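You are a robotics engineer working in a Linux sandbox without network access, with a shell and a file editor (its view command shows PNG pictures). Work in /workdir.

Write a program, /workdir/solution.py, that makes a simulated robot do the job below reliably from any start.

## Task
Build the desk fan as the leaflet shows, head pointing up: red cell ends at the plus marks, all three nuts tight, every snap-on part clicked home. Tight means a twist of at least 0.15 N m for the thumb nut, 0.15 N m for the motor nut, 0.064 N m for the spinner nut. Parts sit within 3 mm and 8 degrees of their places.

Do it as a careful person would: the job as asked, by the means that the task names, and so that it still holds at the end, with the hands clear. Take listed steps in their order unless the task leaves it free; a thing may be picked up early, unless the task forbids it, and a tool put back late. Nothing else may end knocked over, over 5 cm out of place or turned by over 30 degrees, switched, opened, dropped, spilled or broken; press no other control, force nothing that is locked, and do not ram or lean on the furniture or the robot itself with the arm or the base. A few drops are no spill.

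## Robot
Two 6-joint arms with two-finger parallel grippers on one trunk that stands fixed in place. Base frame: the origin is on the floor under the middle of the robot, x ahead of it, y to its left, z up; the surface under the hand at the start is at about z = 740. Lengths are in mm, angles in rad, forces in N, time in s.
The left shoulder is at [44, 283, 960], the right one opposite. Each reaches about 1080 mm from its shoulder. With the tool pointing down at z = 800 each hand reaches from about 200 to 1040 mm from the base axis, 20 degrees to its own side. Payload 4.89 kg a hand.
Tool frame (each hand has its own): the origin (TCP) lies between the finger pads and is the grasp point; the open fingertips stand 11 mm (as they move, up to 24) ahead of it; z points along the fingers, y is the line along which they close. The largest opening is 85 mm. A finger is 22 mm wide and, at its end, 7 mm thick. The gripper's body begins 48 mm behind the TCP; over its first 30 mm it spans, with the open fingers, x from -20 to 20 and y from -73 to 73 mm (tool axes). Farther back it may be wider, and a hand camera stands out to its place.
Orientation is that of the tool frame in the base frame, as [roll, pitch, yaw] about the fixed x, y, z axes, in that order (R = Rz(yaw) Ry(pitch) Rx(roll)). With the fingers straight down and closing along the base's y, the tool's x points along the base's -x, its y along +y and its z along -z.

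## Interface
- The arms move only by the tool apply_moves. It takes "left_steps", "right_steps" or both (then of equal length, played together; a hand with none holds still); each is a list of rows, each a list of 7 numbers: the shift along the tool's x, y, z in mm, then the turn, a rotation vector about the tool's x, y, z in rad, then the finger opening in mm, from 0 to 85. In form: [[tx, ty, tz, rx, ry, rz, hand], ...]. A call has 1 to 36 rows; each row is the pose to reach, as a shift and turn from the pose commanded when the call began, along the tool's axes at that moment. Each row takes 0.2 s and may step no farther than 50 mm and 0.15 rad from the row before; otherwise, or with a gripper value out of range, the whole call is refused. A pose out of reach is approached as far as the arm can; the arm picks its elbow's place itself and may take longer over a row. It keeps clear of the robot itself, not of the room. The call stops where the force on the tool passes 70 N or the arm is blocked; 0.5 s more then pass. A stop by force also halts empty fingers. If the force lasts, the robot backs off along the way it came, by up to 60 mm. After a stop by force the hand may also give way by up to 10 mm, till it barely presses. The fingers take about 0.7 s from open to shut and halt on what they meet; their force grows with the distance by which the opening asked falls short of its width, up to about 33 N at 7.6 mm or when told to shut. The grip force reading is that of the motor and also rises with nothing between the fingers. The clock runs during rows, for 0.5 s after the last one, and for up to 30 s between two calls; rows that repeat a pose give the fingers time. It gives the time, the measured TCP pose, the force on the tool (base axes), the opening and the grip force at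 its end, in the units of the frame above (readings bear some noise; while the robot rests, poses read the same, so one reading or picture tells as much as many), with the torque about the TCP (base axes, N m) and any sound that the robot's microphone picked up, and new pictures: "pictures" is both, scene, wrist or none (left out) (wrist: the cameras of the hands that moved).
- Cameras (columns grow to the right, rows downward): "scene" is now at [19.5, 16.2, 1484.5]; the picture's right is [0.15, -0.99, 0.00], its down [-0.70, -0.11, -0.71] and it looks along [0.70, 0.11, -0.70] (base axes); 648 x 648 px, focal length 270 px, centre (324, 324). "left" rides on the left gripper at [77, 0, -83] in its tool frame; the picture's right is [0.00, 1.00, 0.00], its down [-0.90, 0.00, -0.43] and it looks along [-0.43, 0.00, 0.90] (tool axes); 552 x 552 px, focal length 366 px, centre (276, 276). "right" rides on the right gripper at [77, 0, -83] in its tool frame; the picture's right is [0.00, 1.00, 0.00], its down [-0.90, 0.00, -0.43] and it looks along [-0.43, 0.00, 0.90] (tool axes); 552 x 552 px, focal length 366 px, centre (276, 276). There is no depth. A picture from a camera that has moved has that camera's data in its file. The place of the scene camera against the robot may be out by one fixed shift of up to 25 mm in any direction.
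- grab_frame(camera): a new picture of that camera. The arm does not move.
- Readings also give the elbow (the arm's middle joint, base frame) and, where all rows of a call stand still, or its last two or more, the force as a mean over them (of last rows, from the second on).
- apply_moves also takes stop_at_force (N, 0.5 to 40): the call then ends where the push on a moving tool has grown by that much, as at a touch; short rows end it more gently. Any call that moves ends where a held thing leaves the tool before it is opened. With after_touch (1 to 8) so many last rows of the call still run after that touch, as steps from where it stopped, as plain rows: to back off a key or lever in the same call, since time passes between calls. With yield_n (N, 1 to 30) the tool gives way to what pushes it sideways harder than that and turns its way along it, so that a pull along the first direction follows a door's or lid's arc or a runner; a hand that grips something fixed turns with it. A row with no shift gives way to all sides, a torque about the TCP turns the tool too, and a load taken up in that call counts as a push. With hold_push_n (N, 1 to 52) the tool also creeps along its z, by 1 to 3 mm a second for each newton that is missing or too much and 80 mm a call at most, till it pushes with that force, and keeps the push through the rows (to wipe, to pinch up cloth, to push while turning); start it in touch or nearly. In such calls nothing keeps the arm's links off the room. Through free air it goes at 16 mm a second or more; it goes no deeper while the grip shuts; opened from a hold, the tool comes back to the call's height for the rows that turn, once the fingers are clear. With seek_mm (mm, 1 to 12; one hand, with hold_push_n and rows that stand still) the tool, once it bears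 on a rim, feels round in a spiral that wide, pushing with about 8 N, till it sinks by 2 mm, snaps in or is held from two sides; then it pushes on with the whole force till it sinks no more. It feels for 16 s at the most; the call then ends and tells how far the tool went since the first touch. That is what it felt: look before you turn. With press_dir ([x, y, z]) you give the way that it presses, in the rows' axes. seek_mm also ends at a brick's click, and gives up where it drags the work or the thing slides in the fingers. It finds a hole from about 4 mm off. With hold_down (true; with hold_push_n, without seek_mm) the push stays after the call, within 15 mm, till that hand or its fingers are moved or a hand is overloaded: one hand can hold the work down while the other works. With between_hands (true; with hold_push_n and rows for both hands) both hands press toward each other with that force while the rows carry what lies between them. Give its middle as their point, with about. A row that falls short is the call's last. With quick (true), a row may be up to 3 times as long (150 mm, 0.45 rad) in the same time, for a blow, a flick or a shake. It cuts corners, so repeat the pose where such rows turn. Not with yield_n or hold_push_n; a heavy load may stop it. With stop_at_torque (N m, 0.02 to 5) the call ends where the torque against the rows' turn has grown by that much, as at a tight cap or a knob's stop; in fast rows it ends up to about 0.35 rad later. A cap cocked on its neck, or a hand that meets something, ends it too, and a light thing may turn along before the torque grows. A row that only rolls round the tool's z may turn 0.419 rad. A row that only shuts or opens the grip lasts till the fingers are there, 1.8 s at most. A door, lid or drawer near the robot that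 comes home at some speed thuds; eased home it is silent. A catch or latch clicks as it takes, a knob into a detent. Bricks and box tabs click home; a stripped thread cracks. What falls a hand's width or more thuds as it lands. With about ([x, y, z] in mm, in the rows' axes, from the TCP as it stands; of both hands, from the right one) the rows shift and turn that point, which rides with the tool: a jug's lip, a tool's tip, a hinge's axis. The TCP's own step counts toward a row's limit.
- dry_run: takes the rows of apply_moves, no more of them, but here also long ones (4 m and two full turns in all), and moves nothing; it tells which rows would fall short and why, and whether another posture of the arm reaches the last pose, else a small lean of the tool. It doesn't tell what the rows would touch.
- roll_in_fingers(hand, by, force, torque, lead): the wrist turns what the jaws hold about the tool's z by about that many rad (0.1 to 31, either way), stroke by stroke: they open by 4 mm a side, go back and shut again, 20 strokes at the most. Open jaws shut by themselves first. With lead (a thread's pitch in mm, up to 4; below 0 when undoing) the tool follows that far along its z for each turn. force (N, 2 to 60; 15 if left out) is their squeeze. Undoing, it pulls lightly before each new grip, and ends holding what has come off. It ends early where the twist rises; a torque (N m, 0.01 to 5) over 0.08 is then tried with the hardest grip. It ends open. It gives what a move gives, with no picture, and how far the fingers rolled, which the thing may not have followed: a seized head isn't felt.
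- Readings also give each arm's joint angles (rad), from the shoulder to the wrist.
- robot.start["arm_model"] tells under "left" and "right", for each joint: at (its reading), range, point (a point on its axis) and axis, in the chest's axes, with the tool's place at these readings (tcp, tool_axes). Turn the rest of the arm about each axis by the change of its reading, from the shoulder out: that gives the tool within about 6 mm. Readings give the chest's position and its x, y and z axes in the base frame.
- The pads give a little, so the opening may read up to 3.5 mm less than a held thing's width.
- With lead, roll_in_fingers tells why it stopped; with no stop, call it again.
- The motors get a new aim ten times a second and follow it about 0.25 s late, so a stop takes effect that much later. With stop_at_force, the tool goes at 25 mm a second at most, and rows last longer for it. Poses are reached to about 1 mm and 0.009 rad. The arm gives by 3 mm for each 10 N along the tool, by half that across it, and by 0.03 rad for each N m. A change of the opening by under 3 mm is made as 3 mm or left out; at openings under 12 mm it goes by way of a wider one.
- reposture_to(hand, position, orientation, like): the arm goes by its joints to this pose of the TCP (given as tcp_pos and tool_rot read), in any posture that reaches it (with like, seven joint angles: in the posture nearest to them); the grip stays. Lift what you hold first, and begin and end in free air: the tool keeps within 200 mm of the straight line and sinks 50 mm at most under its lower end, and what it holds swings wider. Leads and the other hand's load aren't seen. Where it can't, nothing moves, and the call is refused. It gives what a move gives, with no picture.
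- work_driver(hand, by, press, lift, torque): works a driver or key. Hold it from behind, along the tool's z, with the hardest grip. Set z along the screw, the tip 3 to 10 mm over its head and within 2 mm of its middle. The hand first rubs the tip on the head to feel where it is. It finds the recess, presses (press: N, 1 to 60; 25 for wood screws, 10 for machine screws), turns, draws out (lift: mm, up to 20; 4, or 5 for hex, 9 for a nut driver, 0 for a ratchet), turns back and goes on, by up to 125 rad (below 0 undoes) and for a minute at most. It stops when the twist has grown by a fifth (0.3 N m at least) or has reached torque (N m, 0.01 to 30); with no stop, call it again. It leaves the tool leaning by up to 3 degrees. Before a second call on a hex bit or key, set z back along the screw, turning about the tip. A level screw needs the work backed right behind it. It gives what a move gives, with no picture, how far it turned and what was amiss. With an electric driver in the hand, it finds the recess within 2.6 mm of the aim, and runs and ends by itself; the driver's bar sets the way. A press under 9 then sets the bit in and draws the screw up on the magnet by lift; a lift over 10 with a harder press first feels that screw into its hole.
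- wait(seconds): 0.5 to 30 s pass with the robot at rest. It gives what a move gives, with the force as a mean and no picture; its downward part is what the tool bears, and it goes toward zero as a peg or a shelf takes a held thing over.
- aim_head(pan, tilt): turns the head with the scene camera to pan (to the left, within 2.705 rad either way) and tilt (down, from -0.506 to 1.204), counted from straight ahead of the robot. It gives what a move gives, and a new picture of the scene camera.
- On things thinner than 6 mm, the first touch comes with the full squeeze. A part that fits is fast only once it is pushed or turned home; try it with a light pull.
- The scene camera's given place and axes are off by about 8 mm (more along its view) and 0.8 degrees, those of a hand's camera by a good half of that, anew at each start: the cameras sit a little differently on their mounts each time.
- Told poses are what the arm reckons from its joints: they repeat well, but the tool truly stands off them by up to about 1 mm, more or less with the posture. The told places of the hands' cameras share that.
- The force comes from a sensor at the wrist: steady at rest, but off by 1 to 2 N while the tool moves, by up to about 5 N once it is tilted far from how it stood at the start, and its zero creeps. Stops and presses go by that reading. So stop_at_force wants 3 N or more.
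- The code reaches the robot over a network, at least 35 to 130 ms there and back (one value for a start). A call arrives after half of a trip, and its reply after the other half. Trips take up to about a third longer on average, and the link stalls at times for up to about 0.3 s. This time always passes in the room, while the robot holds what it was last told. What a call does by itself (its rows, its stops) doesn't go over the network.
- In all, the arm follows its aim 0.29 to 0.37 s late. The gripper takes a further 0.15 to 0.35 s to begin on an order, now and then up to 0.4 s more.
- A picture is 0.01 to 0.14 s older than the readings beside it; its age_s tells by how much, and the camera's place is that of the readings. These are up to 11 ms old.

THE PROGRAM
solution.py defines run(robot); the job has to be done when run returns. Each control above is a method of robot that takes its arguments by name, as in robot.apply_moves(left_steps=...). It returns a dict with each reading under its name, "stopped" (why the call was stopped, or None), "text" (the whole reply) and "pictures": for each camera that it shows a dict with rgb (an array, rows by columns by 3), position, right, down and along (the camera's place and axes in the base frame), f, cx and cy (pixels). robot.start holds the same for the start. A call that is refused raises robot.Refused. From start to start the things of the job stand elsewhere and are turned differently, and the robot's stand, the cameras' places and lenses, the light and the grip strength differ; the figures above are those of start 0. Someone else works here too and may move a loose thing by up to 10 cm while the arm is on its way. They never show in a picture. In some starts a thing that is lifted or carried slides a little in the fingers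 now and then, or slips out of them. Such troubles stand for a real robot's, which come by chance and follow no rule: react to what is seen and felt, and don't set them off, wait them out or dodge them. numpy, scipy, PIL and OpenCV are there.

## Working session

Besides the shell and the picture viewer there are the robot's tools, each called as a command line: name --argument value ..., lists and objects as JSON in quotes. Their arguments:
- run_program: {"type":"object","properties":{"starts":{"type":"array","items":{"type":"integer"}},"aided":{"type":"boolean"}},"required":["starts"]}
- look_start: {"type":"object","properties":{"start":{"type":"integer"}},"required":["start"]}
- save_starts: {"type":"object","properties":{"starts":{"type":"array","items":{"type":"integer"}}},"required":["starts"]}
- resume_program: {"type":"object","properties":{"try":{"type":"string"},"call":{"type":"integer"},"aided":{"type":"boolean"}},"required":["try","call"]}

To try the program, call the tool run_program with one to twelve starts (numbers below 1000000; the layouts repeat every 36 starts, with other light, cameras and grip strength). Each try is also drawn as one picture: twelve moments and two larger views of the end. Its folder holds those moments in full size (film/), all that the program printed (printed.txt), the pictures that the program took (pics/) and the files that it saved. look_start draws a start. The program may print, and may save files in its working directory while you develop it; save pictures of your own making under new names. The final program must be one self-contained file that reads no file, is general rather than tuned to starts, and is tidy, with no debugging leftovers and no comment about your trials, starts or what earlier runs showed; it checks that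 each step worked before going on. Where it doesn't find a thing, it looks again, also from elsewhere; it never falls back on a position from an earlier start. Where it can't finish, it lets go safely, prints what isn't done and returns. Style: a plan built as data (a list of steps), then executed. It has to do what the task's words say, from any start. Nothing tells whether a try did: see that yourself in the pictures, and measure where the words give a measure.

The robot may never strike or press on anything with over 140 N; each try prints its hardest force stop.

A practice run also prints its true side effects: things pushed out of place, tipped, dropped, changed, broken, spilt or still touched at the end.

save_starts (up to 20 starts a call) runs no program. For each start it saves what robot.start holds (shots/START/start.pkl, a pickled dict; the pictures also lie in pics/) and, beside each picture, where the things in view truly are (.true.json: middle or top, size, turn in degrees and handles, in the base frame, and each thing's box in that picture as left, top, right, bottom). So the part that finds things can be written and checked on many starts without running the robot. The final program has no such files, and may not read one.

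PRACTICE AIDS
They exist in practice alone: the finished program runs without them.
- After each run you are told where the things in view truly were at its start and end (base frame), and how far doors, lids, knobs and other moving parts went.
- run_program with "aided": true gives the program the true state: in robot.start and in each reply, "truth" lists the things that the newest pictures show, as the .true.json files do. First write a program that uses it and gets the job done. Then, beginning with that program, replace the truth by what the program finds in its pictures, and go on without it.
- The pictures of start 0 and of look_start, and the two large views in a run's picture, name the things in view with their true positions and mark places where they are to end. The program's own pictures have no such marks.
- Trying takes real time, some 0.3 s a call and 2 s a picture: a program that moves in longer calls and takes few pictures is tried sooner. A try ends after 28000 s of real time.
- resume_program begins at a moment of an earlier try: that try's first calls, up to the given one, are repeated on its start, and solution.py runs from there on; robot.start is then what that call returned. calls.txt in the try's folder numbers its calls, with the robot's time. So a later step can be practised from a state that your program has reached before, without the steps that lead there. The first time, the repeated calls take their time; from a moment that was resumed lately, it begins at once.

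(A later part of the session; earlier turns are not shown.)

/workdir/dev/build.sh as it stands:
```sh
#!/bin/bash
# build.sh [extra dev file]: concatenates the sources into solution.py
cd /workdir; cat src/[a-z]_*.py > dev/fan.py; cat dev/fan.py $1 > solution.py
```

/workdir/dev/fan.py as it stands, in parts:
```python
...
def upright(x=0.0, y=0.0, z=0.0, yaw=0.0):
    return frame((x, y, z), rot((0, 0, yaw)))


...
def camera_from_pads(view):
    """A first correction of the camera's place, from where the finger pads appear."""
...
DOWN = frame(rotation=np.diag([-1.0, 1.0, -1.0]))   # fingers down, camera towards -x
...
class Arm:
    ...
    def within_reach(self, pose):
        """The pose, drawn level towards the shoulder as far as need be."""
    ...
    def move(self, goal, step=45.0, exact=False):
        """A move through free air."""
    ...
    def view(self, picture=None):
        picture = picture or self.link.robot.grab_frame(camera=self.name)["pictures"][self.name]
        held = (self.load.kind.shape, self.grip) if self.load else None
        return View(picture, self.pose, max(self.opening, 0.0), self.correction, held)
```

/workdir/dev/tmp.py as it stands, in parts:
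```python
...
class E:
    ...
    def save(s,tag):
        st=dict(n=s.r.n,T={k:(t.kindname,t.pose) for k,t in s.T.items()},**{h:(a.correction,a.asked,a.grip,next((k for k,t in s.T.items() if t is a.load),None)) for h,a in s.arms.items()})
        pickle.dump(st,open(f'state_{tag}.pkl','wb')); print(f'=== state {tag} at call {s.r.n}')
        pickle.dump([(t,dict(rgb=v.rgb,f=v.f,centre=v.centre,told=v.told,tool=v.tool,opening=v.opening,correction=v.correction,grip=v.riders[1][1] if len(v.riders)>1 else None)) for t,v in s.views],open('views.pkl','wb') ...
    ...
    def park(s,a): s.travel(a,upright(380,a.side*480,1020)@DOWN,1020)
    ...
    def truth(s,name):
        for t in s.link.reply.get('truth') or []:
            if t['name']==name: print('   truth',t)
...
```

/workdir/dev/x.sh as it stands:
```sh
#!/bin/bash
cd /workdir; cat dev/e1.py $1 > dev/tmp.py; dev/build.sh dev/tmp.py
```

resume_program --try "007_start3" --call 235 --aided true

```text
start 3: the program ran to its end; ended at 694 s after 180 calls; force stops 0; side effects: none; picture: runs/008_start3/film.png
truly, at the start (base frame, mm): round fan base middle [723.0, 22.0, 772.0], turned -96.0 degrees; steel ballast middle [585.0, 93.0, 750.0], turned -92.0 degrees; long cell middle [612.0, 552.0, 749.0], turned 144.0 degrees; long cell middle [693.0, 486.0, 749.0], turned -98.0 degrees; fan yoke middle [777.0, 219.0, 781.0], turned -88.0 degrees; motor guard middle [668.0, -173.0, 769.0], turned -90.0 degrees; large motor middle [846.0, 103.0, 774.0], turned 22.0 degrees; large rotor middle [829.0, 448.0, 751.0], turned -87.0 degrees; domed guard middle [853.0, -406.0, 759.0], turned -101.0 degrees; speed board middle [932.0, 25.0, 755.0], turned -66.0 degrees; base deck middle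 [648.0, 216.0, 750.0], turned -86.0 degrees; speed knob middle [941.0, 297.0, 747.0], turned -5.0 degrees; thumb nut middle [598.0, -38.0, 748.0], turned -137.0 degrees; pivot cap middle [876.0, 205.0, 748.0], turned 56.0 degrees; pivot cap middle [866.0, -229.0, 748.0], turned -153.0 degrees; motor nut middle [834.0, -118.0, 749.0], turned -6.0 degrees
truly, at the end (base frame, mm): round fan base middle [726.0, 22.0, 772.0], turned -137.0 degrees; fan yoke middle [727.0, 22.0, 823.0], turned -136.0 degrees; motor guard middle [668.0, -173.0, 769.0], turned -90.0 degrees; domed guard middle [853.0, -406.0, 759.0], turned -101.0 degrees; base deck middle [726.0, 22.0, 776.0], turned -137.0 degrees; speed knob middle [697.0, 54.0, 781.0], turned -138.0 degrees; thumb nut middle [726.0, 22.0, 798.0], turned 164.0 degrees; pivot cap middle [876.0, 205.0, 748.0], turned 56.0 degrees; pivot cap middle [866.0, -229.0, 748.0], turned -153.0 degrees; motor nut middle [834.0, -118.0, 749.0], turned -6.0 degrees; spinner nut middle [655.0, -331.0, 748.0], turned 165.0 degrees; hub plug middle [845.0, -34.0, 748.0], turned -131.0 degrees; leaflet middle [1092.0, 102.0, 873.0], turned -89.0 degrees; cell holder middle [642.0, 380.0, 750.0], turned -87.0 degrees
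634]
left_force: [0.0, -0.1, 0.2]
left_mean force: [0.05, -0.08, 0.18]
left_ft_torque: [0.02, 0.01, -0.01]
left_gripper_width: 44.6
left_gripper_force: 0.1
left_joint angles: [0.361, 0.838, 0.0, 1.206, 2.04, 1.56, -1.147]
left_elbow: [353.0, 302.0, 1243.9]
right_tcp_pos: [379.8, -480.5, 1020.1]
right_tool_rot: [3.136, -0.001, 3.14]
right_force: [-0.2, 0.4, -0.3]
right_mean force: [-0.36, 0.34, -0.25]
right_ft_torque: [-0.03, -0.02, 0.01]
right_gripper_width: 85.3
right_gripper_force: 0.0
right_joint angles: [-0.614, -0.456, 0.0, 2.229, 1.77, 1.567, -0.613]
right_elbow: [-88.0, -307.0, 1342.0]
chest position: [-0.0, 0.1, 959.9]
chest axes: [[1.0, 0.0, 0.0], [0.0, 1.0, 0.0], [0.0, 0.0, 1.0]]
head pan, tilt: [0.093, 0.724]
fingers rolled: 12.008
strokes: 5
   truth {'name': 'thumb nut', 'centre': [726.0, 22.0, 798.0], 'size': [29.0, 29.0, 16.0], 'yaw': -34.0, 'tilt': 0, 'foot_top_z': [790.0, 806.0]}
   truth {'name': 'round fan base', 'centre': [726.0, 22.0, 772.0], 'size': [140.0, 140.0, 65.0], 'yaw': -97.0, 'tilt': 0, 'foot_top_z': [740.0, 805.0]}
   [414] roll_in_fingers fingers rolled: 2.199 | strokes: 4 | stopped: the twist at the wrist rose to the torque asked for
  rolled [414] off [1.44 0.04 3.38] F [ 0.  -0.3 -0.1] T [ 0.04 -0.02 -0.01] w 44.6
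t: 694.3
left_tcp_pos: [726.3, 22.5, 822.7]
left_tool_rot: [-3.131, 0.0, 2.548]
left_force: [0.0, -0.3, -0.1]
left_mean force: [0.02, -0.02, -0.11]
left_ft_torque: [0.04, -0.02, -0.01]
left_gripper_width: 44.6
left_gripper_force: 0.1
left_joint angles: [0.361, 0.838, 0.0, 1.206, 2.042, 1.56, -0.232]
left_elbow: [353.0, 302.0, 1243.9]
right_tcp_pos: [379.8, -480.5, 1020.1]
right_tool_rot: [3.136, -0.001, 3.14]
right_force: [-0.2, 0.5, -0.3]
right_mean force: [-0.36, 0.36, -0.15]
right_ft_torque: [-0.05, -0.03, 0.01]
right_gripper_width: 85.3
right_gripper_force: 0.1
right_joint angles: [-0.614, -0.456, 0.0, 2.229, 1.77, 1.567, -0.613]
right_elbow: [-88.0, -307.0, 1342.0]
chest position: [-0.0, 0.1, 959.9]
chest axes: [[1.0, 0.0, 0.0], [0.0, 1.0, 0.0], [0.0, 0.0, 1.0]]
head pan, tilt: [0.093, 0.724]
fingers rolled: 2.199
strokes: 4
stopped: the twist at the wrist rose to the torque asked for
   truth {'name': 'thumb nut', 'centre': [726.0, 22.0, 798.0], 'size': [29.0, 29.0, 16.0], 'yaw': 164.0, 'tilt': 0, 'foot_top_z': [790.0, 806.0]}
   truth {'name': 'round fan base', 'centre': [726.0, 22.0, 772.0], 'size': [140.0, 140.0, 65.0], 'yaw': -137.0, 'tilt': 0, 'foot_top_z': [740.0, 805.0]}
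=== state tnut at call 415
```

```bash
cd /workdir; ls runs; cat runs/008*/printed.txt | cut -c1-260 | grep -v "^left_\|^right_\|^chest\|^head\|^left j\|^right j"
```

```text
002_start3
003_start3
004_start3
005_start3
006_start3
007_start3
008_start3
settle (0, 0, 60) [ 0.6 -0.8 -0.2] [ 0.6 -0.8  0. ] [ 0.6 -0.8  0. ]
settle (80, 0, 0) [-0.1  0.5  0. ] [ 0.   0.2 -0.2] [ 0.   0.3 -0.2]
settle (0, -3, 0) [-0.9 -0.2 -0.1] [-0.8 -0.1  0. ] [-0.8 -0.1  0. ]
settle (0, 0.5, 0) [ 0.  -0.5  0. ] [ 0.  -0.5  0. ] [ 0.  -0.5  0. ]
settle (0, 0, -1) [0.1 0.8 0.1] [0.1 0.9 0. ] [0.1 0.9 0. ]
settle (-80, 40, 0) [ 0.4 -0.1 -0.2] [ 0.5 -0.3  0.2] [ 0.5 -0.3  0.2]
  find deck (647.77,216.37,739.93) yaw -86.2 tilt 0.09 share 0.96 206 moved [-0.23  0.37 -0.07]
  gripped [266] p [647.8 216.3 770.3] F [ 0.3 -0.1  0.3] T [ 0.01  0.03 -0.02] w 42.5 31.4
  lifted [267] p [647.5 216.2 829.1] F [-0.1 -0.2 -0.7] T [ 0.05 -0.02 -0.01] w 42.5 31.9
  in hand [0.22 0.09 0.54] [ 2.49  1.38 -2.47] share 0.79 167 spread [0.05 0.05 0.08]
  find base (722.44,22.70,739.38) yaw -96.8 tilt 0.27 share 0.82 109 moved [ 0.66  0.5  -0.18]
   [282] apply_moves stopped in row 28 (left hand): the force on the tool changed by as much as was asked; the commanded pose now lies on the row's line, as far along as the tool got
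  down hit=True [282] off [-0.24 -0.26  1.82] F [-0.8  0.4  0.6] T [-0.02 -0.06  0.01] w 42.5
  press 5 [283] off [-0.24 -0.26  1.62] F [-1.6  0.7  3.8] T [-0.05 -0.05 -0.01] w 42.5
  press 10 [284] off [-0.24 -0.36  1.62] F [-0.2  1.3  8.1] T [-0.05  0.03  0.  ] w 42.5
  press 15 [285] off [-0.14 -0.46  1.52] F [-1.9  2.1 13.7] T [-0.03  0.06  0.01] w 42.5
  press 20 [286] off [-0.04 -0.56  1.32] F [-3.8  2.7 19.3] T [0.07 0.03 0.01] w 42.5
   [287] apply_moves heard: snap
  press 26 [287] off [-0.14 -0.16 -1.08] F [-4.6  3.3 25.5] T [0.1  0.11 0.04] w 42.5
  press 2 [288] off [-0.04 -0.16 -0.98] F [ 0.3 -0.1  0.8] T [ 0.02 -0.09  0.04] w 42.5
  check deck in base: (0.04,0.09,25.48) yaw 0.7 tilt 0.29 0.79 362
   truth {'name': 'base deck', 'centre': [722.0, 22.0, 776.0], 'size': [138.0, 138.0, 20.0], 'yaw': -96.0, 'tilt': 0, 'foot_top_z': [766.0, 787.0]}
=== state deck at call 294
  find knob (941.44,297.50,740.03) yaw -4.9 tilt 0.00 share 0.9 110 moved [0.04 0.3  0.03]
  gripped [308] p [938.9 298.5 768. ] F [-0.2 -0.2  0.5] T [ 0.02 -0.01  0.  ] w 24.1 31.9
  lifted [309] p [937.3 297.6 827.4] F [ 0.   0.6 -0.4] T [-0.09 -0.01 -0.02] w 24.1 31.6
  in hand [0.45 0.5  0.03] [2.99 1.61 2.14] share 0.91 81 spread [0.19 0.09 0.22]
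  find deck (722.86,21.38,764.50) yaw -96.9 tilt 0.18 share 0.69 352 moved [ 0.21 -1.29 -0.36]
   [324] apply_moves stopped in row 14 (left hand): the force on the tool changed by as much as was asked; the commanded pose now lies on the row's line, as far along as the tool got
  down hit=True [324] off [-0.3   0.28  2.75] F [ 0.8 -0.3  0.9] T [ 0.07  0.08 -0.03] w 24.1
  press 5 [325] off [-0.1   0.28  2.55] F [-0.3  0.   5. ] T [ 0.08  0.1  -0.02] w 24.1
  press 10 [326] off [0.1  0.28 2.55] F [-1.8  0.5  9.4] T [ 0.08  0.11 -0.03] w 24.1
  press 15 [327] off [0.1  0.28 2.35] F [-2.9  1.  13.4] T [ 0.08  0.16 -0.03] w 24.1
   [328] apply_moves heard: snap
  press 20 [328] off [-0.2   0.58  1.55] F [-4.4  1.8 19.6] T [ 0.06  0.27 -0.03] w 24.1
  press 26 [329] off [-0.1   0.48  1.35] F [-7.1  2.8 27.7] T [ 0.05  0.25 -0.03] w 24.1
  press 2 [330] off [-0.1   0.38  1.35] F [ 0.2 -0.3  0.5] T [ 0.01 -0.05 -0.02] w 24.1
  check knob in deck: (0.37,-40.90,8.30) yaw -0.3 tilt 0.82 0.92 216
   truth {'name': 'speed knob', 'centre': [682.0, 27.0, 781.0], 'size': [24.0, 24.0, 14.0], 'yaw': -97.0, 'tilt': 0, 'foot_top_z': [774.0, 788.0]}
=== state knob at call 336
  find yoke (777.61,218.63,739.65) yaw -88.2 tilt 0.02 share 0.84 124 moved [ 0.61 -0.37 -0.35]
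  gripped [350] p [778.5 192.7 764.4] F [0.2 0.  0.2] T [ 0.04  0.01 -0.01] w 30.2 32.3
  lifted [351] p [778.7 192.3 823.3] F [ 0.4 -0.1 -0.9] T [-0.03  0.05 -0.02] w 29.9 32.1
  in hand [ 0.12  0.55 -0.3 ] [ 4.73 -0.64  2.03] share 0.95 58 spread [0.11 0.06 0.16]
  find deck (725.11,21.99,765.00) yaw -93.7 tilt 0.23 share 0.82 101 moved [2.25 0.61 0.5 ]
   [366] apply_moves stopped in row 26 (left hand): the force on the tool changed by as much as was asked; the commanded pose now lies on the row's line, as far along as the tool got
  down hit=True [366] off [-0.03  0.22  3.86] F [-0.6  0.1  0.7] T [-0.02 -0.03 -0.05] w 29.9
  press 5 [367] off [0.07 0.32 3.76] F [-0.5  0.   2.8] T [ 0.05 -0.01 -0.1 ] w 29.9
  press 10 [368] off [0.17 0.42 0.76] F [-1.7  0.5  9.2] T [ 0.2   0.14 -0.1 ] w 29.9
  press 15 [369] off [0.17 0.32 0.66] F [-2.8  0.8 13.3] T [ 0.25  0.18 -0.07] w 29.9
  press 2 [370] off [0.07 0.42 0.86] F [-0.1 -0.3  0.7] T [ 0.06 -0.05 -0.12] w 29.9
  check yoke in deck: (-0.41,-0.01,16.95) yaw -0.9 tilt 0.42 0.73 208
   truth {'name': 'fan yoke', 'centre': [725.0, 22.0, 823.0], 'size': [188.0, 40.0, 82.0], 'yaw': -94.0, 'tilt': 0, 'foot_top_z': [782.0, 864.0]}
=== state yoke at call 376
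  find tnut (597.58,-38.37,740.05) yaw -96.8 tilt 0.01 share 0.8 104 moved [-0.42 -0.37  0.05]
  gripped [390] p [597.3 -38.8 770.1] F [0.1 0.  0.5] T [ 0.   -0.01 -0.02] w 29.9 32.1
  lifted [391] p [597.4 -37.8 829.9] F [ 0.1  0.2 -0.2] T [-0.03  0.01 -0.03] w 29.9 31.5
  in hand [ 0.42 -0.12  0.16] [2.13 2.41 0.  ] share 0.6 75 spread [0.2  0.11 0.21]
  find yoke (724.62,22.52,781.71) yaw -94.6 tilt 0.21 share 0.74 212 moved [-0.53  0.05 -0.24]
   [406] apply_moves stopped in row 13 (left hand): the force on the tool changed by as much as was asked; the commanded pose now lies on the row's line, as far along as the tool got
  down hit=True [406] off [-0.36  0.64 13.78] F [ 0.  -0.8 -0.7] T [ 0.04  0.05 -0.01] w 29.9
  press 4 [407] off [-0.36 -0.26  8.08] F [-3.5 -1.1  3.8] T [0.07 0.1  0.  ] w 29.5
=== state tnut_on at call 407
   [408] roll_in_fingers fingers rolled: 12.008 | strokes: 5
  rolled [408] off [0.84 0.24 6.38] F [ 0.3 -0.1  0.1] T [ 0.02  0.03 -0.02] w 44.6
t: 561.4
fingers rolled: 12.008
strokes: 5
   truth {'name': 'thumb nut', 'centre': [726.0, 22.0, 803.0], 'size': [29.0, 29.0, 16.0], 'yaw': -101.0, 'tilt': 0, 'foot_top_z': [795.0, 811.0]}
   truth {'name': 'round fan base', 'centre': [726.0, 22.0, 772.0], 'size': [140.0, 140.0, 65.0], 'yaw': -98.0, 'tilt': 0, 'foot_top_z': [740.0, 805.0]}
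   [410] roll_in_fingers fingers rolled: 12.008 | strokes: 5
  rolled [410] off [ 0.94 -0.16  4.98] F [0.2 0.  0. ] T [ 0.    0.02 -0.01] w 44.6
t: 614.0
fingers rolled: 12.008
strokes: 5
   truth {'name': 'thumb nut', 'centre': [726.0, 22.0, 801.0], 'size': [29.0, 29.0, 16.0], 'yaw': -68.0, 'tilt': 0, 'foot_top_z': [793.0, 809.0]}
   truth {'name': 'round fan base', 'centre': [726.0, 22.0, 772.0], 'size': [140.0, 140.0, 65.0], 'yaw': -98.0, 'tilt': 0, 'foot_top_z': [740.0, 805.0]}
   [412] roll_in_fingers fingers rolled: 12.008 | strokes: 5
  rolled [412] off [ 1.14 -0.26  3.58] F [ 0.  -0.1  0.2] T [ 0.02  0.01 -0.01] w 44.6
t: 666.6
fingers rolled: 12.008
strokes: 5
   truth {'name': 'thumb nut', 'centre': [726.0, 22.0, 798.0], 'size': [29.0, 29.0, 16.0], 'yaw': -34.0, 'tilt': 0, 'foot_top_z': [790.0, 806.0]}
   truth {'name': 'round fan base', 'centre': [726.0, 22.0, 772.0], 'size': [140.0, 140.0, 65.0], 'yaw': -97.0, 'tilt': 0, 'foot_top_z': [740.0, 805.0]}
   [414] roll_in_fingers fingers rolled: 2.199 | strokes: 4 | stopped: the twist at the wrist rose to the torque asked for
  rolled [414] off [1.44 0.04 3.38] F [ 0.  -0.3 -0.1] T [ 0.04 -0.02 -0.01] w 44.6
t: 694.3
fingers rolled: 2.199
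strokes: 4
stopped: the twist at the wrist rose to the torque asked for
   truth {'name': 'thumb nut', 'centre': [726.0, 22.0, 798.0], 'size': [29.0, 29.0, 16.0], 'yaw': 164.0, 'tilt': 0, 'foot_top_z': [790.0, 806.0]}
   truth {'name': 'round fan base', 'centre': [726.0, 22.0, 772.0], 'size': [140.0, 140.0, 65.0], 'yaw': -137.0, 'tilt': 0, 'foot_top_z': [740.0, 805.0]}
=== state tnut at call 415
```

```bash
cd /workdir
cat > dev/r3.py <<'EOF'
def run(robot):
    t0=time.time(); e=E(robot); L,R=e.L,e.R; truth=[]
    for a in (L,R): a.correction,share=camera_from_pads(a.view(robot.start['pictures'][a.name]))
    e.park(R)
    for a,ys in ((L,(130,390,650)),(R,(-110,-370))):
        for i,y in enumerate(ys):
            for x in (520,690,860)[::1-2*(i%2)]:
                a.move(a.within_reach(upright(x,y,990)@DOWN)); r=e.r.grab_frame(camera=a.name)
                e.views.append((a.name,a.view(r['pictures'][a.name]))); truth.append(r.get('truth'))
        a.move(upright(380,a.side*480,1020)@DOWN)
    e.save('survey'); pickle.dump(truth,open('truth.pkl','wb')); print('wall',t0,time.time())
EOF
dev/x.sh dev/r3.py; python3 - <<'EOF'
import pickle
for n in range(20):
    s=pickle.load(open(f'/workdir/shots/{n}/start.pkl','rb')); print(n,s['left_tcp_pos'],s['right_tcp_pos'])
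EOF
```

```text
0 [509.5, 234.4, 997.7] [567.7, -180.5, 989.9]
1 [547.7, 354.2, 1016.9] [626.2, -141.2, 1033.0]
2 [617.1, 148.0, 1002.6] [529.6, -423.8, 1082.3]
3 [414.1, 564.9, 1113.5] [542.2, -280.7, 1016.1]
4 [605.2, 267.5, 1025.2] [537.4, -159.9, 1013.5]
5 [665.7, 272.8, 1076.9] [572.2, -206.3, 983.8]
6 [676.1, 307.5, 1034.9] [607.6, -267.8, 1042.7]
7 [646.4, 227.3, 1061.2] [563.3, -238.3, 990.7]
8 [529.1, 185.6, 1065.1] [646.5, -325.7, 1027.9]
9 [656.2, 300.5, 1072.1] [544.5, -299.4, 999.2]
10 [617.6, 259.9, 1000.5] [512.6, -227.1, 1069.0]
11 [696.9, 315.3, 1030.5] [574.0, -365.9, 1078.9]
12 [540.5, 148.6, 1090.7] [570.5, -468.0, 1075.5]
13 [639.9, 247.4, 988.9] [646.6, -422.1, 1048.2]
14 [613.5, 104.9, 1044.8] [611.8, -428.7, 1009.6]
15 [651.6, 365.7, 997.6] [697.8, -224.4, 982.0]
16 [619.7, 102.5, 1049.8] [565.8, -466.1, 996.9]
17 [533.8, 170.6, 1050.5] [521.9, -206.1, 985.9]
18 [644.3, 256.9, 995.0] [526.1, -192.5, 1020.4]
19 [546.7, 123.1, 990.0] [598.6, -382.9, 984.1]
```

run_program --starts '[0,1,2,4,5,6,7,8,9,10,11,12]' --aided true

```text
start 0: the program ran to its end; ended at 43 s after 37 calls; force stops 0; side effects: none; picture: runs/009_start0/film.png
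truly, at the start (base frame, mm): round fan base middle [743.0, 121.0, 772.0], turned -91.0 degrees; steel ballast middle [926.0, 307.0, 750.0], turned 124.0 degrees; long cell middle [657.0, 509.0, 757.0], turned 2.0 degrees; long cell middle [652.0, 613.0, 749.0], turned -40.0 degrees; fan yoke middle [808.0, 351.0, 781.0], turned -79.0 degrees; motor guard middle [677.0, -65.0, 769.0], turned -89.0 degrees; large motor middle [869.0, 60.0, 774.0], turned 137.0 degrees; large rotor middle [854.0, 553.0, 751.0], turned -25.0 degrees; domed guard middle [877.0, -301.0, 759.0], turned 43.0 degrees; speed board middle [986.0, 386.0, 755.0], turned -32.0 degrees; base deck middle [674.0, 321.0, 750.0], turned -86.0 degrees; speed knob middle [894.0, 241.0, 747.0], turned 141.0 degrees; thumb nut middle [581.0, 141.0, 748.0], turned -31.0 degrees; pivot cap middle [932.0, 183.0, 748.0], turned -165.0 degrees; pivot cap middle [881.0, 146.0, 748.0], turned 66.0 degrees; motor nut middle [910.0, -67.0, 749.0], turned -150.0 degrees
truly, at the end (base frame, mm): round fan base middle [743.0, 121.0, 772.0], turned -91.0 degrees; steel ballast middle [926.0, 307.0, 750.0], turned 124.0 degrees; long cell middle [657.0, 509.0, 757.0], turned 2.0 degrees; long cell middle [652.0, 613.0, 749.0], turned -40.0 degrees; fan yoke middle [808.0, 351.0, 781.0], turned -79.0 degrees; motor guard middle [677.0, -65.0, 769.0], turned -89.0 degrees; large motor middle [869.0, 60.0, 774.0], turned 137.0 degrees; large rotor middle [854.0, 553.0, 751.0], turned -25.0 degrees; domed guard middle [877.0, -301.0, 759.0], turned 43.0 degrees; speed board middle [986.0, 386.0, 755.0], turned -32.0 degrees; base deck middle [674.0, 321.0, 750.0], turned -86.0 degrees; thumb nut middle [581.0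, 141.0, 748.0], turned -31.0 degrees; pivot cap middle [932.0, 183.0, 748.0], turned -165.0 degrees; pivot cap middle [881.0, 146.0, 748.0], turned 66.0 degrees; motor nut middle [910.0, -67.0, 749.0], turned -150.0 degrees; hub plug middle [934.0, 65.0, 748.0], turned 12.0 degrees
=== state survey at call 37
wall 1798064741.1932154 1798064791.0306003

start 1: the program ran to its end; ended at 44 s after 36 calls; force stops 0; side effects: none; picture: runs/009_start1/film.png
truly, at the start (base frame, mm): round fan base middle [639.0, 186.0, 772.0], turned -85.0 degrees; steel ballast middle [501.0, 255.0, 750.0], turned 112.0 degrees; long cell middle [593.0, 697.0, 749.0], turned 115.0 degrees; long cell middle [552.0, 613.0, 749.0], turned 0.0 degrees; fan yoke middle [738.0, 446.0, 781.0], turned 50.0 degrees; motor guard middle [575.0, -11.0, 769.0], turned -96.0 degrees; large motor middle [648.0, -167.0, 774.0], turned 69.0 degrees; large rotor middle [855.0, 638.0, 751.0], turned -83.0 degrees; domed guard middle [822.0, -160.0, 759.0], turned 7.0 degrees; speed board middle [816.0, 311.0, 755.0], turned 60.0 degrees; base deck middle [536.0, 380.0, 750.0], turned -87.0 degrees; thumb nut middle [507.0, 155.0, 748.0], turned 57.0 degrees; pivot cap middle [811.0, 195.0, 748.0], turned -97.0 degrees; pivot cap middle [786.0, 147.0, 748.0], turned -121.0 degrees; motor nut middle [722.0, -21.0, 749.0], turned -91.0 degrees; spinner nut middle [574.0, -215.0, 748.0], turned 88.0 degrees
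truly, at the end (base frame, mm): round fan base middle [639.0, 186.0, 772.0], turned -85.0 degrees; steel ballast middle [501.0, 255.0, 750.0], turned 112.0 degrees; long cell middle [593.0, 697.0, 749.0], turned 115.0 degrees; long cell middle [552.0, 613.0, 749.0], turned 0.0 degrees; fan yoke middle [738.0, 446.0, 781.0], turned 50.0 degrees; motor guard middle [575.0, -11.0, 769.0], turned -96.0 degrees; large motor middle [648.0, -167.0, 774.0], turned 69.0 degrees; large rotor middle [855.0, 638.0, 751.0], turned -83.0 degrees; domed guard middle [822.0, -160.0, 759.0], turned 7.0 degrees; speed board middle [816.0, 311.0, 755.0], turned 60.0 degrees; base deck middle [536.0, 380.0, 750.0], turned -87.0 degrees; speed knob middle [841.0, 535.0, 747.0], turned 82.0 degrees; thumb nut middle [507.0, 155.0, 748.0], turned 57.0 degrees; pivot cap middle [811.0, 195.0, 748.0], turned -97.0 degrees; pivot cap middle [786.0, 147.0, 748.0], turned -121.0 degrees; motor nut middle [722.0, -21.0, 749.0], turned -91.0 degrees
=== state survey at call 36
wall 1798064739.634268 1798064792.5069957

start 2: the program ran to its end; ended at 41 s after 36 calls; force stops 0; side effects: none; picture: runs/009_start2/film.png
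truly, at the start (base frame, mm): round fan base middle [708.0, -30.0, 772.0], turned -91.0 degrees; steel ballast middle [810.0, 146.0, 750.0], turned -106.0 degrees; long cell middle [599.0, 456.0, 749.0], turned -178.0 degrees; long cell middle [737.0, 435.0, 749.0], turned 25.0 degrees; fan yoke middle [748.0, 209.0, 781.0], turned -85.0 degrees; motor guard middle [673.0, -222.0, 769.0], turned -88.0 degrees; large motor middle [807.0, -183.0, 774.0], turned -143.0 degrees; large rotor middle [919.0, 409.0, 751.0], turned 86.0 degrees; domed guard middle [803.0, -501.0, 759.0], turned 69.0 degrees; speed board middle [883.0, -34.0, 755.0], turned -41.0 degrees; base deck middle [631.0, 169.0, 750.0], turned 87.0 degrees; speed knob middle [877.0, 247.0, 747.0], turned 19.0 degrees; thumb nut middle [583.0, 51.0, 748.0], turned -45.0 degrees; pivot cap middle [901.0, 144.0, 748.0], turned 23.0 degrees; pivot cap middle [930.0, 84.0, 748.0], turned -25.0 degrees; motor nut middle [888.0, -267.0, 749.0], turned -156.0 degrees
truly, at the end (base frame, mm): round fan base middle [708.0, -30.0, 772.0], turned -91.0 degrees; steel ballast middle [810.0, 146.0, 750.0], turned -106.0 degrees; long cell middle [599.0, 456.0, 749.0], turned -178.0 degrees; long cell middle [737.0, 435.0, 749.0], turned 25.0 degrees; fan yoke middle [748.0, 209.0, 781.0], turned -85.0 degrees; motor guard middle [673.0, -222.0, 769.0], turned -88.0 degrees; large motor middle [807.0, -183.0, 774.0], turned -143.0 degrees; large rotor middle [919.0, 409.0, 751.0], turned 86.0 degrees; domed guard middle [803.0, -501.0, 759.0], turned 69.0 degrees; speed board middle [883.0, -34.0, 755.0], turned -41.0 degrees; base deck middle [631.0, 169.0, 750.0], turned 87.0 degrees; speed knob middle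 [877.0, 247.0, 747.0], turned 19.0 degrees; thumb nut middle [583.0, 51.0, 748.0], turned -45.0 degrees; pivot cap middle [901.0, 144.0, 748.0], turned 23.0 degrees; pivot cap middle [930.0, 84.0, 748.0], turned -25.0 degrees; motor nut middle [888.0, -267.0, 749.0], turned -156.0 degrees
=== state survey at call 36
wall 1798064712.8145127 1798064760.842023

start 4: the program ran to its end; ended at 44 s after 37 calls; force stops 0; side effects: none; picture: runs/009_start4/film.png
truly, at the start (base frame, mm): round fan base middle [591.0, 130.0, 772.0], turned -93.0 degrees; steel ballast middle [474.0, 156.0, 750.0], turned 11.0 degrees; long cell middle [452.0, 423.0, 749.0], turned 139.0 degrees; long cell middle [597.0, 578.0, 749.0], turned 99.0 degrees; fan yoke middle [756.0, 434.0, 781.0], turned 179.0 degrees; motor guard middle [570.0, -73.0, 769.0], turned -89.0 degrees; large motor middle [732.0, 155.0, 774.0], turned -16.0 degrees; large rotor middle [806.0, 569.0, 751.0], turned 106.0 degrees; domed guard middle [689.0, -241.0, 759.0], turned -94.0 degrees; speed board middle [616.0, 503.0, 755.0], turned -94.0 degrees; base deck middle [547.0, 299.0, 750.0], turned -89.0 degrees; speed knob middle [786.0, 191.0, 747.0], turned -102.0 degrees; thumb nut middle [472.0, 96.0, 748.0], turned -33.0 degrees; pivot cap middle [802.0, -9.0, 748.0], turned -46.0 degrees; pivot cap middle [752.0, 91.0, 748.0], turned 66.0 degrees; motor nut middle [730.0, -39.0, 749.0], turned -94.0 degrees
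truly, at the end (base frame, mm): round fan base middle [591.0, 130.0, 772.0], turned -93.0 degrees; steel ballast middle [474.0, 156.0, 750.0], turned 11.0 degrees; long cell middle [452.0, 423.0, 749.0], turned 139.0 degrees; long cell middle [597.0, 578.0, 749.0], turned 99.0 degrees; fan yoke middle [756.0, 434.0, 781.0], turned 179.0 degrees; motor guard middle [570.0, -73.0, 769.0], turned -89.0 degrees; large motor middle [732.0, 155.0, 774.0], turned -16.0 degrees; large rotor middle [806.0, 569.0, 751.0], turned 106.0 degrees; domed guard middle [689.0, -241.0, 759.0], turned -94.0 degrees; speed board middle [616.0, 503.0, 755.0], turned -94.0 degrees; base deck middle [547.0, 299.0, 750.0], turned -89.0 degrees; speed knob middle [786.0, 191.0, 747.0], turned -102.0 degrees; thumb nut middle [472.0, 96.0, 748.0], turned -33.0 degrees; pivot cap middle [802.0, -9.0, 748.0], turned -46.0 degrees; pivot cap middle [752.0, 91.0, 748.0], turned 66.0 degrees; motor nut middle [730.0, -39.0, 749.0], turned -94.0 degrees
=== state survey at call 37
wall 1798064772.8169043 1798064821.880065

start 5: the program ran to its end; ended at 44 s after 36 calls; force stops 0; side effects: none; picture: runs/009_start5/film.png
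truly, at the start (base frame, mm): round fan base middle [747.0, 137.0, 772.0], turned -87.0 degrees; steel ballast middle [611.0, 204.0, 750.0], turned -24.0 degrees; long cell middle [641.0, 579.0, 749.0], turned 118.0 degrees; long cell middle [576.0, 466.0, 749.0], turned 91.0 degrees; fan yoke middle [772.0, 329.0, 781.0], turned -68.0 degrees; motor guard middle [682.0, -61.0, 769.0], turned -87.0 degrees; large motor middle [836.0, -140.0, 774.0], turned 57.0 degrees; large rotor middle [809.0, 510.0, 751.0], turned -91.0 degrees; domed guard middle [768.0, -295.0, 759.0], turned -73.0 degrees; speed board middle [968.0, 351.0, 755.0], turned 12.0 degrees; base deck middle [599.0, 325.0, 750.0], turned 75.0 degrees; speed knob middle [861.0, 193.0, 747.0], turned -161.0 degrees; thumb nut middle [583.0, 94.0, 748.0], turned 36.0 degrees; pivot cap middle [914.0, 270.0, 748.0], turned -126.0 degrees; pivot cap middle [934.0, -38.0, 748.0], turned -171.0 degrees; motor nut middle [869.0, -32.0, 749.0], turned 155.0 degrees
truly, at the end (base frame, mm): round fan base middle [747.0, 137.0, 772.0], turned -87.0 degrees; steel ballast middle [611.0, 204.0, 750.0], turned -24.0 degrees; long cell middle [641.0, 579.0, 749.0], turned 118.0 degrees; long cell middle [576.0, 466.0, 749.0], turned 91.0 degrees; fan yoke middle [772.0, 329.0, 781.0], turned -68.0 degrees; motor guard middle [682.0, -61.0, 769.0], turned -87.0 degrees; large motor middle [836.0, -140.0, 774.0], turned 57.0 degrees; large rotor middle [809.0, 510.0, 751.0], turned -91.0 degrees; domed guard middle [768.0, -295.0, 759.0], turned -73.0 degrees; speed board middle [968.0, 351.0, 755.0], turned 12.0 degrees; base deck middle [599.0, 325.0, 750.0], turned 75.0 degrees; speed knob middle [861.0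, 193.0, 747.0], turned -161.0 degrees; thumb nut middle [583.0, 94.0, 748.0], turned 36.0 degrees; pivot cap middle [914.0, 270.0, 748.0], turned -126.0 degrees; pivot cap middle [934.0, -38.0, 748.0], turned -171.0 degrees; motor nut middle [869.0, -32.0, 749.0], turned 155.0 degrees
=== state survey at call 36
wall 1798064772.1075704 1798064820.7359672

start 6: the program ran to its end; ended at 43 s after 36 calls; force stops 0; side effects: none; picture: runs/009_start6/film.png
truly, at the start (base frame, mm): round fan base middle [770.0, 130.0, 772.0], turned -96.0 degrees; steel ballast middle [629.0, 198.0, 750.0], turned -74.0 degrees; long cell middle [784.0, 394.0, 749.0], turned -154.0 degrees; long cell middle [607.0, 561.0, 749.0], turned 69.0 degrees; fan yoke middle [846.0, 327.0, 781.0], turned -94.0 degrees; motor guard middle [756.0, -76.0, 769.0], turned -89.0 degrees; large motor middle [896.0, 16.0, 774.0], turned -101.0 degrees; large rotor middle [883.0, 582.0, 751.0], turned -34.0 degrees; domed guard middle [773.0, -323.0, 759.0], turned 139.0 degrees; speed board middle [1001.0, 429.0, 755.0], turned 14.0 degrees; base deck middle [726.0, 311.0, 750.0], turned -94.0 degrees; speed knob middle [993.0, 175.0, 747.0], turned 116.0 degrees; thumb nut middle [646.0, 73.0, 748.0], turned 127.0 degrees; pivot cap middle [980.0, 364.0, 748.0], turned 71.0 degrees; pivot cap middle [946.0, 305.0, 748.0], turned -86.0 degrees; motor nut middle [968.0, -53.0, 749.0], turned 83.0 degrees
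truly, at the end (base frame, mm): round fan base middle [770.0, 130.0, 772.0], turned -96.0 degrees; steel ballast middle [629.0, 198.0, 750.0], turned -74.0 degrees; long cell middle [784.0, 394.0, 749.0], turned -154.0 degrees; long cell middle [607.0, 561.0, 749.0], turned 69.0 degrees; fan yoke middle [846.0, 327.0, 781.0], turned -94.0 degrees; motor guard middle [756.0, -76.0, 769.0], turned -89.0 degrees; large motor middle [896.0, 16.0, 774.0], turned -101.0 degrees; large rotor middle [883.0, 582.0, 751.0], turned -34.0 degrees; domed guard middle [773.0, -323.0, 759.0], turned 139.0 degrees; speed board middle [1001.0, 429.0, 755.0], turned 14.0 degrees; base deck middle [726.0, 311.0, 750.0], turned -94.0 degrees; speed knob middle [993.0, 175.0, 747.0], turned 116.0 degrees; thumb nut middle [646.0, 73.0, 748.0], turned 127.0 degrees; pivot cap middle [980.0, 364.0, 748.0], turned 71.0 degrees; pivot cap middle [946.0, 305.0, 748.0], turned -86.0 degrees; motor nut middle [968.0, -53.0, 749.0], turned 83.0 degrees
=== state survey at call 36
wall 1798064742.7712388 1798064793.1798851

start 7: the program ran to its end; ended at 46 s after 37 calls; force stops 0; side effects: none; picture: runs/009_start7/film.png
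truly, at the start (base frame, mm): round fan base middle [667.0, 121.0, 772.0], turned -95.0 degrees; steel ballast middle [481.0, 207.0, 750.0], turned 175.0 degrees; long cell middle [548.0, 631.0, 749.0], turned -168.0 degrees; long cell middle [468.0, 436.0, 749.0], turned -179.0 degrees; fan yoke middle [695.0, 325.0, 781.0], turned -86.0 degrees; motor guard middle [563.0, -77.0, 769.0], turned -90.0 degrees; large motor middle [735.0, -66.0, 774.0], turned -10.0 degrees; large rotor middle [686.0, 574.0, 751.0], turned 160.0 degrees; domed guard middle [747.0, -311.0, 759.0], turned -32.0 degrees; speed board middle [803.0, 223.0, 755.0], turned 114.0 degrees; base deck middle [563.0, 328.0, 750.0], turned -79.0 degrees; speed knob middle [815.0, 79.0, 747.0], turned 45.0 degrees; thumb nut middle [522.0, 61.0, 748.0], turned 28.0 degrees; pivot cap middle [683.0, -54.0, 748.0], turned -10.0 degrees; pivot cap middle [779.0, 133.0, 748.0], turned 55.0 degrees; motor nut middle [781.0, -146.0, 749.0], turned -48.0 degrees
truly, at the end (base frame, mm): round fan base middle [667.0, 121.0, 772.0], turned -95.0 degrees; steel ballast middle [481.0, 207.0, 750.0], turned 175.0 degrees; long cell middle [548.0, 631.0, 749.0], turned -168.0 degrees; long cell middle [468.0, 436.0, 749.0], turned -179.0 degrees; fan yoke middle [695.0, 325.0, 781.0], turned -86.0 degrees; motor guard middle [563.0, -77.0, 769.0], turned -90.0 degrees; large motor middle [735.0, -66.0, 774.0], turned -10.0 degrees; large rotor middle [686.0, 574.0, 751.0], turned 160.0 degrees; domed guard middle [747.0, -311.0, 759.0], turned -32.0 degrees; speed board middle [803.0, 223.0, 755.0], turned 114.0 degrees; base deck middle [563.0, 328.0, 750.0], turned -79.0 degrees; speed knob middle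 [815.0, 79.0, 747.0], turned 45.0 degrees; thumb nut middle [522.0, 61.0, 748.0], turned 28.0 degrees; pivot cap middle [683.0, -54.0, 748.0], turned -10.0 degrees; pivot cap middle [779.0, 133.0, 748.0], turned 55.0 degrees; motor nut middle [781.0, -146.0, 749.0], turned -48.0 degrees
=== state survey at call 37
wall 1798064712.804183 1798064768.3811157

start 8: the program ran to its end; ended at 39 s after 36 calls; force stops 0; side effects: none; picture: runs/009_start8/film.png
truly, at the start (base frame, mm): round fan base middle [735.0, 124.0, 772.0], turned -83.0 degrees; steel ballast middle [605.0, 184.0, 750.0], turned -86.0 degrees; long cell middle [580.0, 590.0, 749.0], turned 22.0 degrees; long cell middle [571.0, 467.0, 749.0], turned 103.0 degrees; fan yoke middle [782.0, 326.0, 781.0], turned -90.0 degrees; motor guard middle [670.0, -66.0, 769.0], turned -92.0 degrees; large motor middle [860.0, 142.0, 774.0], turned -166.0 degrees; large rotor middle [794.0, 579.0, 751.0], turned -9.0 degrees; domed guard middle [948.0, -209.0, 759.0], turned -165.0 degrees; speed board middle [902.0, 232.0, 755.0], turned 0.0 degrees; base deck middle [641.0, 304.0, 750.0], turned -89.0 degrees; speed knob middle [879.0, 387.0, 747.0], turned -110.0 degrees; thumb nut middle [593.0, 73.0, 748.0], turned -160.0 degrees; pivot cap middle [815.0, -131.0, 748.0], turned 165.0 degrees; pivot cap middle [925.0, 310.0, 748.0], turned 138.0 degrees; motor nut middle [832.0, -21.0, 749.0], turned -157.0 degrees
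truly, at the end (base frame, mm): round fan base middle [735.0, 124.0, 772.0], turned -83.0 degrees; steel ballast middle [605.0, 184.0, 750.0], turned -86.0 degrees; long cell middle [580.0, 590.0, 749.0], turned 22.0 degrees; long cell middle [571.0, 467.0, 749.0], turned 103.0 degrees; fan yoke middle [782.0, 326.0, 781.0], turned -90.0 degrees; motor guard middle [670.0, -66.0, 769.0], turned -92.0 degrees; large motor middle [860.0, 142.0, 774.0], turned -166.0 degrees; large rotor middle [794.0, 579.0, 751.0], turned -9.0 degrees; domed guard middle [948.0, -209.0, 759.0], turned -165.0 degrees; speed board middle [902.0, 232.0, 755.0], turned 0.0 degrees; base deck middle [641.0, 304.0, 750.0], turned -89.0 degrees; speed knob middle [879.0, 387.0, 747.0], turned -110.0 degrees; thumb nut middle [593.0, 73.0, 748.0], turned -160.0 degrees; pivot cap middle [815.0, -131.0, 748.0], turned 165.0 degrees; pivot cap middle [925.0, 310.0, 748.0], turned 138.0 degrees; motor nut middle [832.0, -21.0, 749.0], turned -157.0 degrees
=== state survey at call 36
wall 1798064712.8089373 1798064760.9431436

start 9: the program ran to its end; ended at 45 s after 37 calls; force stops 0; side effects: none; picture: runs/009_start9/film.png
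truly, at the start (base frame, mm): round fan base middle [711.0, 140.0, 772.0], turned -91.0 degrees; steel ballast middle [586.0, 159.0, 750.0], turned 137.0 degrees; long cell middle [619.0, 592.0, 749.0], turned 8.0 degrees; long cell middle [643.0, 477.0, 757.0], turned 1.0 degrees; fan yoke middle [844.0, 250.0, 781.0], turned -100.0 degrees; motor guard middle [651.0, -44.0, 769.0], turned -87.0 degrees; large motor middle [814.0, 7.0, 774.0], turned 103.0 degrees; large rotor middle [920.0, 538.0, 751.0], turned 57.0 degrees; domed guard middle [931.0, -295.0, 759.0], turned -72.0 degrees; speed board middle [1037.0, 367.0, 755.0], turned -37.0 degrees; base deck middle [653.0, 315.0, 750.0], turned -80.0 degrees; speed knob middle [948.0, 392.0, 747.0], turned -27.0 degrees; thumb nut middle [582.0, 101.0, 748.0], turned 61.0 degrees; pivot cap middle [893.0, -103.0, 748.0], turned 71.0 degrees; pivot cap middle [938.0, -9.0, 748.0], turned -92.0 degrees; motor nut middle [801.0, -104.0, 749.0], turned 72.0 degrees
truly, at the end (base frame, mm): round fan base middle [711.0, 140.0, 772.0], turned -91.0 degrees; steel ballast middle [586.0, 159.0, 750.0], turned 137.0 degrees; long cell middle [619.0, 592.0, 749.0], turned 8.0 degrees; long cell middle [643.0, 477.0, 757.0], turned 1.0 degrees; fan yoke middle [844.0, 250.0, 781.0], turned -100.0 degrees; motor guard middle [651.0, -44.0, 769.0], turned -87.0 degrees; large motor middle [814.0, 7.0, 774.0], turned 103.0 degrees; large rotor middle [920.0, 538.0, 751.0], turned 57.0 degrees; domed guard middle [931.0, -295.0, 759.0], turned -72.0 degrees; speed board middle [1037.0, 367.0, 755.0], turned -37.0 degrees; base deck middle [653.0, 315.0, 750.0], turned -80.0 degrees; speed knob middle [948.0, 392.0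, 747.0], turned -27.0 degrees; thumb nut middle [582.0, 101.0, 748.0], turned 61.0 degrees; pivot cap middle [893.0, -103.0, 748.0], turned 71.0 degrees; pivot cap middle [938.0, -9.0, 748.0], turned -92.0 degrees; motor nut middle [801.0, -104.0, 749.0], turned 72.0 degrees
=== state survey at call 37
wall 1798064769.4932659 1798064819.5113268

start 10: the program ran to its end; ended at 45 s after 36 calls; force stops 0; side effects: none; picture: runs/009_start10/film.png
truly, at the start (base frame, mm): round fan base middle [811.0, 19.0, 772.0], turned -91.0 degrees; steel ballast middle [676.0, 65.0, 750.0], turned -32.0 degrees; long cell middle [757.0, 381.0, 754.0], turned -176.0 degrees; long cell middle [606.0, 394.0, 749.0], turned -114.0 degrees; fan yoke middle [873.0, 219.0, 781.0], turned -84.0 degrees; motor guard middle [722.0, -170.0, 769.0], turned -86.0 degrees; large motor middle [790.0, 175.0, 774.0], turned -171.0 degrees; large rotor middle [949.0, 452.0, 751.0], turned -175.0 degrees; domed guard middle [1050.0, -329.0, 759.0], turned -150.0 degrees; speed board middle [954.0, 287.0, 755.0], turned 146.0 degrees; base deck middle [655.0, 247.0, 750.0], turned 80.0 degrees; speed knob middle [937.0, 230.0, 747.0], turned -5.0 degrees; thumb nut middle [620.0, 19.0, 748.0], turned 77.0 degrees; pivot cap middle [940.0, 107.0, 748.0], turned 147.0 degrees; pivot cap middle [929.0, -4.0, 748.0], turned 111.0 degrees; motor nut middle [940.0, -74.0, 749.0], turned 33.0 degrees
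truly, at the end (base frame, mm): round fan base middle [811.0, 19.0, 772.0], turned -91.0 degrees; steel ballast middle [676.0, 65.0, 750.0], turned -32.0 degrees; long cell middle [757.0, 381.0, 754.0], turned -176.0 degrees; long cell middle [606.0, 394.0, 749.0], turned -114.0 degrees; fan yoke middle [873.0, 219.0, 781.0], turned -84.0 degrees; motor guard middle [722.0, -170.0, 769.0], turned -86.0 degrees; large motor middle [790.0, 175.0, 774.0], turned -171.0 degrees; large rotor middle [949.0, 452.0, 751.0], turned -175.0 degrees; domed guard middle [1050.0, -329.0, 759.0], turned -150.0 degrees; speed board middle [954.0, 287.0, 755.0], turned 146.0 degrees; base deck middle [655.0, 247.0, 750.0], turned 80.0 degrees; speed knob middle [937.0, 230.0, 747.0], turned -5.0 degrees; thumb nut middle [620.0, 19.0, 748.0], turned 77.0 degrees; pivot cap middle [940.0, 107.0, 748.0], turned 147.0 degrees; pivot cap middle [929.0, -4.0, 748.0], turned 111.0 degrees; motor nut middle [940.0, -74.0, 749.0], turned 33.0 degrees
=== state survey at call 36
wall 1798064771.6369352 1798064820.0905008

start 11: the program ran to its end; ended at 43 s after 36 calls; force stops 0; side effects: none; picture: runs/009_start11/film.png
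truly, at the start (base frame, mm): round fan base middle [697.0, 85.0, 772.0], turned -90.0 degrees; steel ballast middle [560.0, 118.0, 750.0], turned 2.0 degrees; long cell middle [629.0, 591.0, 749.0], turned -135.0 degrees; long cell middle [542.0, 530.0, 749.0], turned 58.0 degrees; fan yoke middle [735.0, 271.0, 781.0], turned -96.0 degrees; motor guard middle [597.0, -110.0, 769.0], turned -10.0 degrees; large motor middle [816.0, 133.0, 774.0], turned -146.0 degrees; large rotor middle [876.0, 541.0, 751.0], turned 19.0 degrees; domed guard middle [712.0, -359.0, 759.0], turned 172.0 degrees; speed board middle [861.0, 298.0, 755.0], turned 89.0 degrees; base deck middle [583.0, 260.0, 750.0], turned 68.0 degrees; speed knob middle [810.0, 194.0, 747.0], turned -153.0 degrees; thumb nut middle [544.0, 55.0, 748.0], turned 174.0 degrees; pivot cap middle [934.0, 412.0, 748.0], turned -45.0 degrees; pivot cap middle [832.0, -54.0, 748.0], turned -162.0 degrees; motor nut middle [799.0, -145.0, 749.0], turned 7.0 degrees
truly, at the end (base frame, mm): round fan base middle [697.0, 85.0, 772.0], turned -90.0 degrees; steel ballast middle [560.0, 118.0, 750.0], turned 2.0 degrees; long cell middle [629.0, 591.0, 749.0], turned -135.0 degrees; long cell middle [542.0, 530.0, 749.0], turned 58.0 degrees; fan yoke middle [735.0, 271.0, 781.0], turned -96.0 degrees; motor guard middle [597.0, -110.0, 769.0], turned -10.0 degrees; large motor middle [816.0, 133.0, 774.0], turned -146.0 degrees; large rotor middle [876.0, 541.0, 751.0], turned 19.0 degrees; domed guard middle [712.0, -359.0, 759.0], turned 172.0 degrees; speed board middle [861.0, 298.0, 755.0], turned 89.0 degrees; base deck middle [583.0, 260.0, 750.0], turned 68.0 degrees; thumb nut middle [544.0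, 55.0, 748.0], turned 174.0 degrees; pivot cap middle [934.0, 412.0, 748.0], turned -45.0 degrees; pivot cap middle [832.0, -54.0, 748.0], turned -162.0 degrees; motor nut middle [799.0, -145.0, 749.0], turned 7.0 degrees; spinner nut middle [594.0, -278.0, 748.0], turned 165.0 degrees
=== state survey at call 36
wall 1798064741.6968875 1798064791.1451466

start 12: the program ran to its end; ended at 44 s after 36 calls; force stops 0; side effects: none; picture: runs/009_start12/film.png
truly, at the start (base frame, mm): round fan base middle [777.0, -30.0, 772.0], turned -93.0 degrees; steel ballast middle [656.0, 66.0, 750.0], turned 104.0 degrees; long cell middle [649.0, 449.0, 749.0], turned 36.0 degrees; long cell middle [610.0, 327.0, 749.0], turned -117.0 degrees; fan yoke middle [794.0, 161.0, 781.0], turned -105.0 degrees; motor guard middle [704.0, -220.0, 769.0], turned -90.0 degrees; large motor middle [659.0, -10.0, 774.0], turned 168.0 degrees; large rotor middle [837.0, 368.0, 751.0], turned -73.0 degrees; domed guard middle [941.0, -478.0, 759.0], turned -22.0 degrees; speed board middle [890.0, 238.0, 755.0], turned -57.0 degrees; base deck middle [659.0, 186.0, 750.0], turned -85.0 degrees; speed knob middle [1028.0, 263.0, 747.0], turned 119.0 degrees; thumb nut middle [631.0, -85.0, 748.0], turned 87.0 degrees; pivot cap middle [984.0, 36.0, 748.0], turned 133.0 degrees; pivot cap middle [924.0, -20.0, 748.0], turned 140.0 degrees; motor nut middle [936.0, -151.0, 749.0], turned 150.0 degrees
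truly, at the end (base frame, mm): round fan base middle [777.0, -30.0, 772.0], turned -93.0 degrees; steel ballast middle [656.0, 66.0, 750.0], turned 104.0 degrees; long cell middle [649.0, 449.0, 749.0], turned 36.0 degrees; long cell middle [610.0, 327.0, 749.0], turned -117.0 degrees; fan yoke middle [794.0, 161.0, 781.0], turned -105.0 degrees; motor guard middle [704.0, -220.0, 769.0], turned -90.0 degrees; large motor middle [659.0, -10.0, 774.0], turned 168.0 degrees; large rotor middle [837.0, 368.0, 751.0], turned -73.0 degrees; domed guard middle [941.0, -478.0, 759.0], turned -22.0 degrees; speed board middle [890.0, 238.0, 755.0], turned -57.0 degrees; base deck middle [659.0, 186.0, 750.0], turned -85.0 degrees; thumb nut middle [631.0, -85.0, 748.0], turned 87.0 degrees; pivot cap middle [984.0, 36.0, 748.0], turned 133.0 degrees; pivot cap middle [924.0, -20.0, 748.0], turned 140.0 degrees; motor nut middle [936.0, -151.0, 749.0], turned 150.0 degrees; spinner nut middle [632.0, -358.0, 748.0], turned 162.0 degrees
=== state survey at call 36
wall 1798064712.8050146 1798064765.1316504
```

```bash
cd /workdir; grep wall runs/*/printed.txt
```

```text
runs/009_start0/printed.txt:wall 1798064741.1932154 1798064791.0306003
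runs/009_start1/printed.txt:wall 1798064739.634268 1798064792.5069957
runs/009_start10/printed.txt:wall 1798064771.6369352 1798064820.0905008
runs/009_start11/printed.txt:wall 1798064741.6968875 1798064791.1451466
runs/009_start12/printed.txt:wall 1798064712.8050146 1798064765.1316504
runs/009_start2/printed.txt:wall 1798064712.8145127 1798064760.842023
runs/009_start4/printed.txt:wall 1798064772.8169043 1798064821.880065
runs/009_start5/printed.txt:wall 1798064772.1075704 1798064820.7359672
runs/009_start6/printed.txt:wall 1798064742.7712388 1798064793.1798851
runs/009_start7/printed.txt:wall 1798064712.804183 1798064768.3811157
runs/009_start8/printed.txt:wall 1798064712.8089373 1798064760.9431436
runs/009_start9/printed.txt:wall 1798064769.4932659 1798064819.5113268
```

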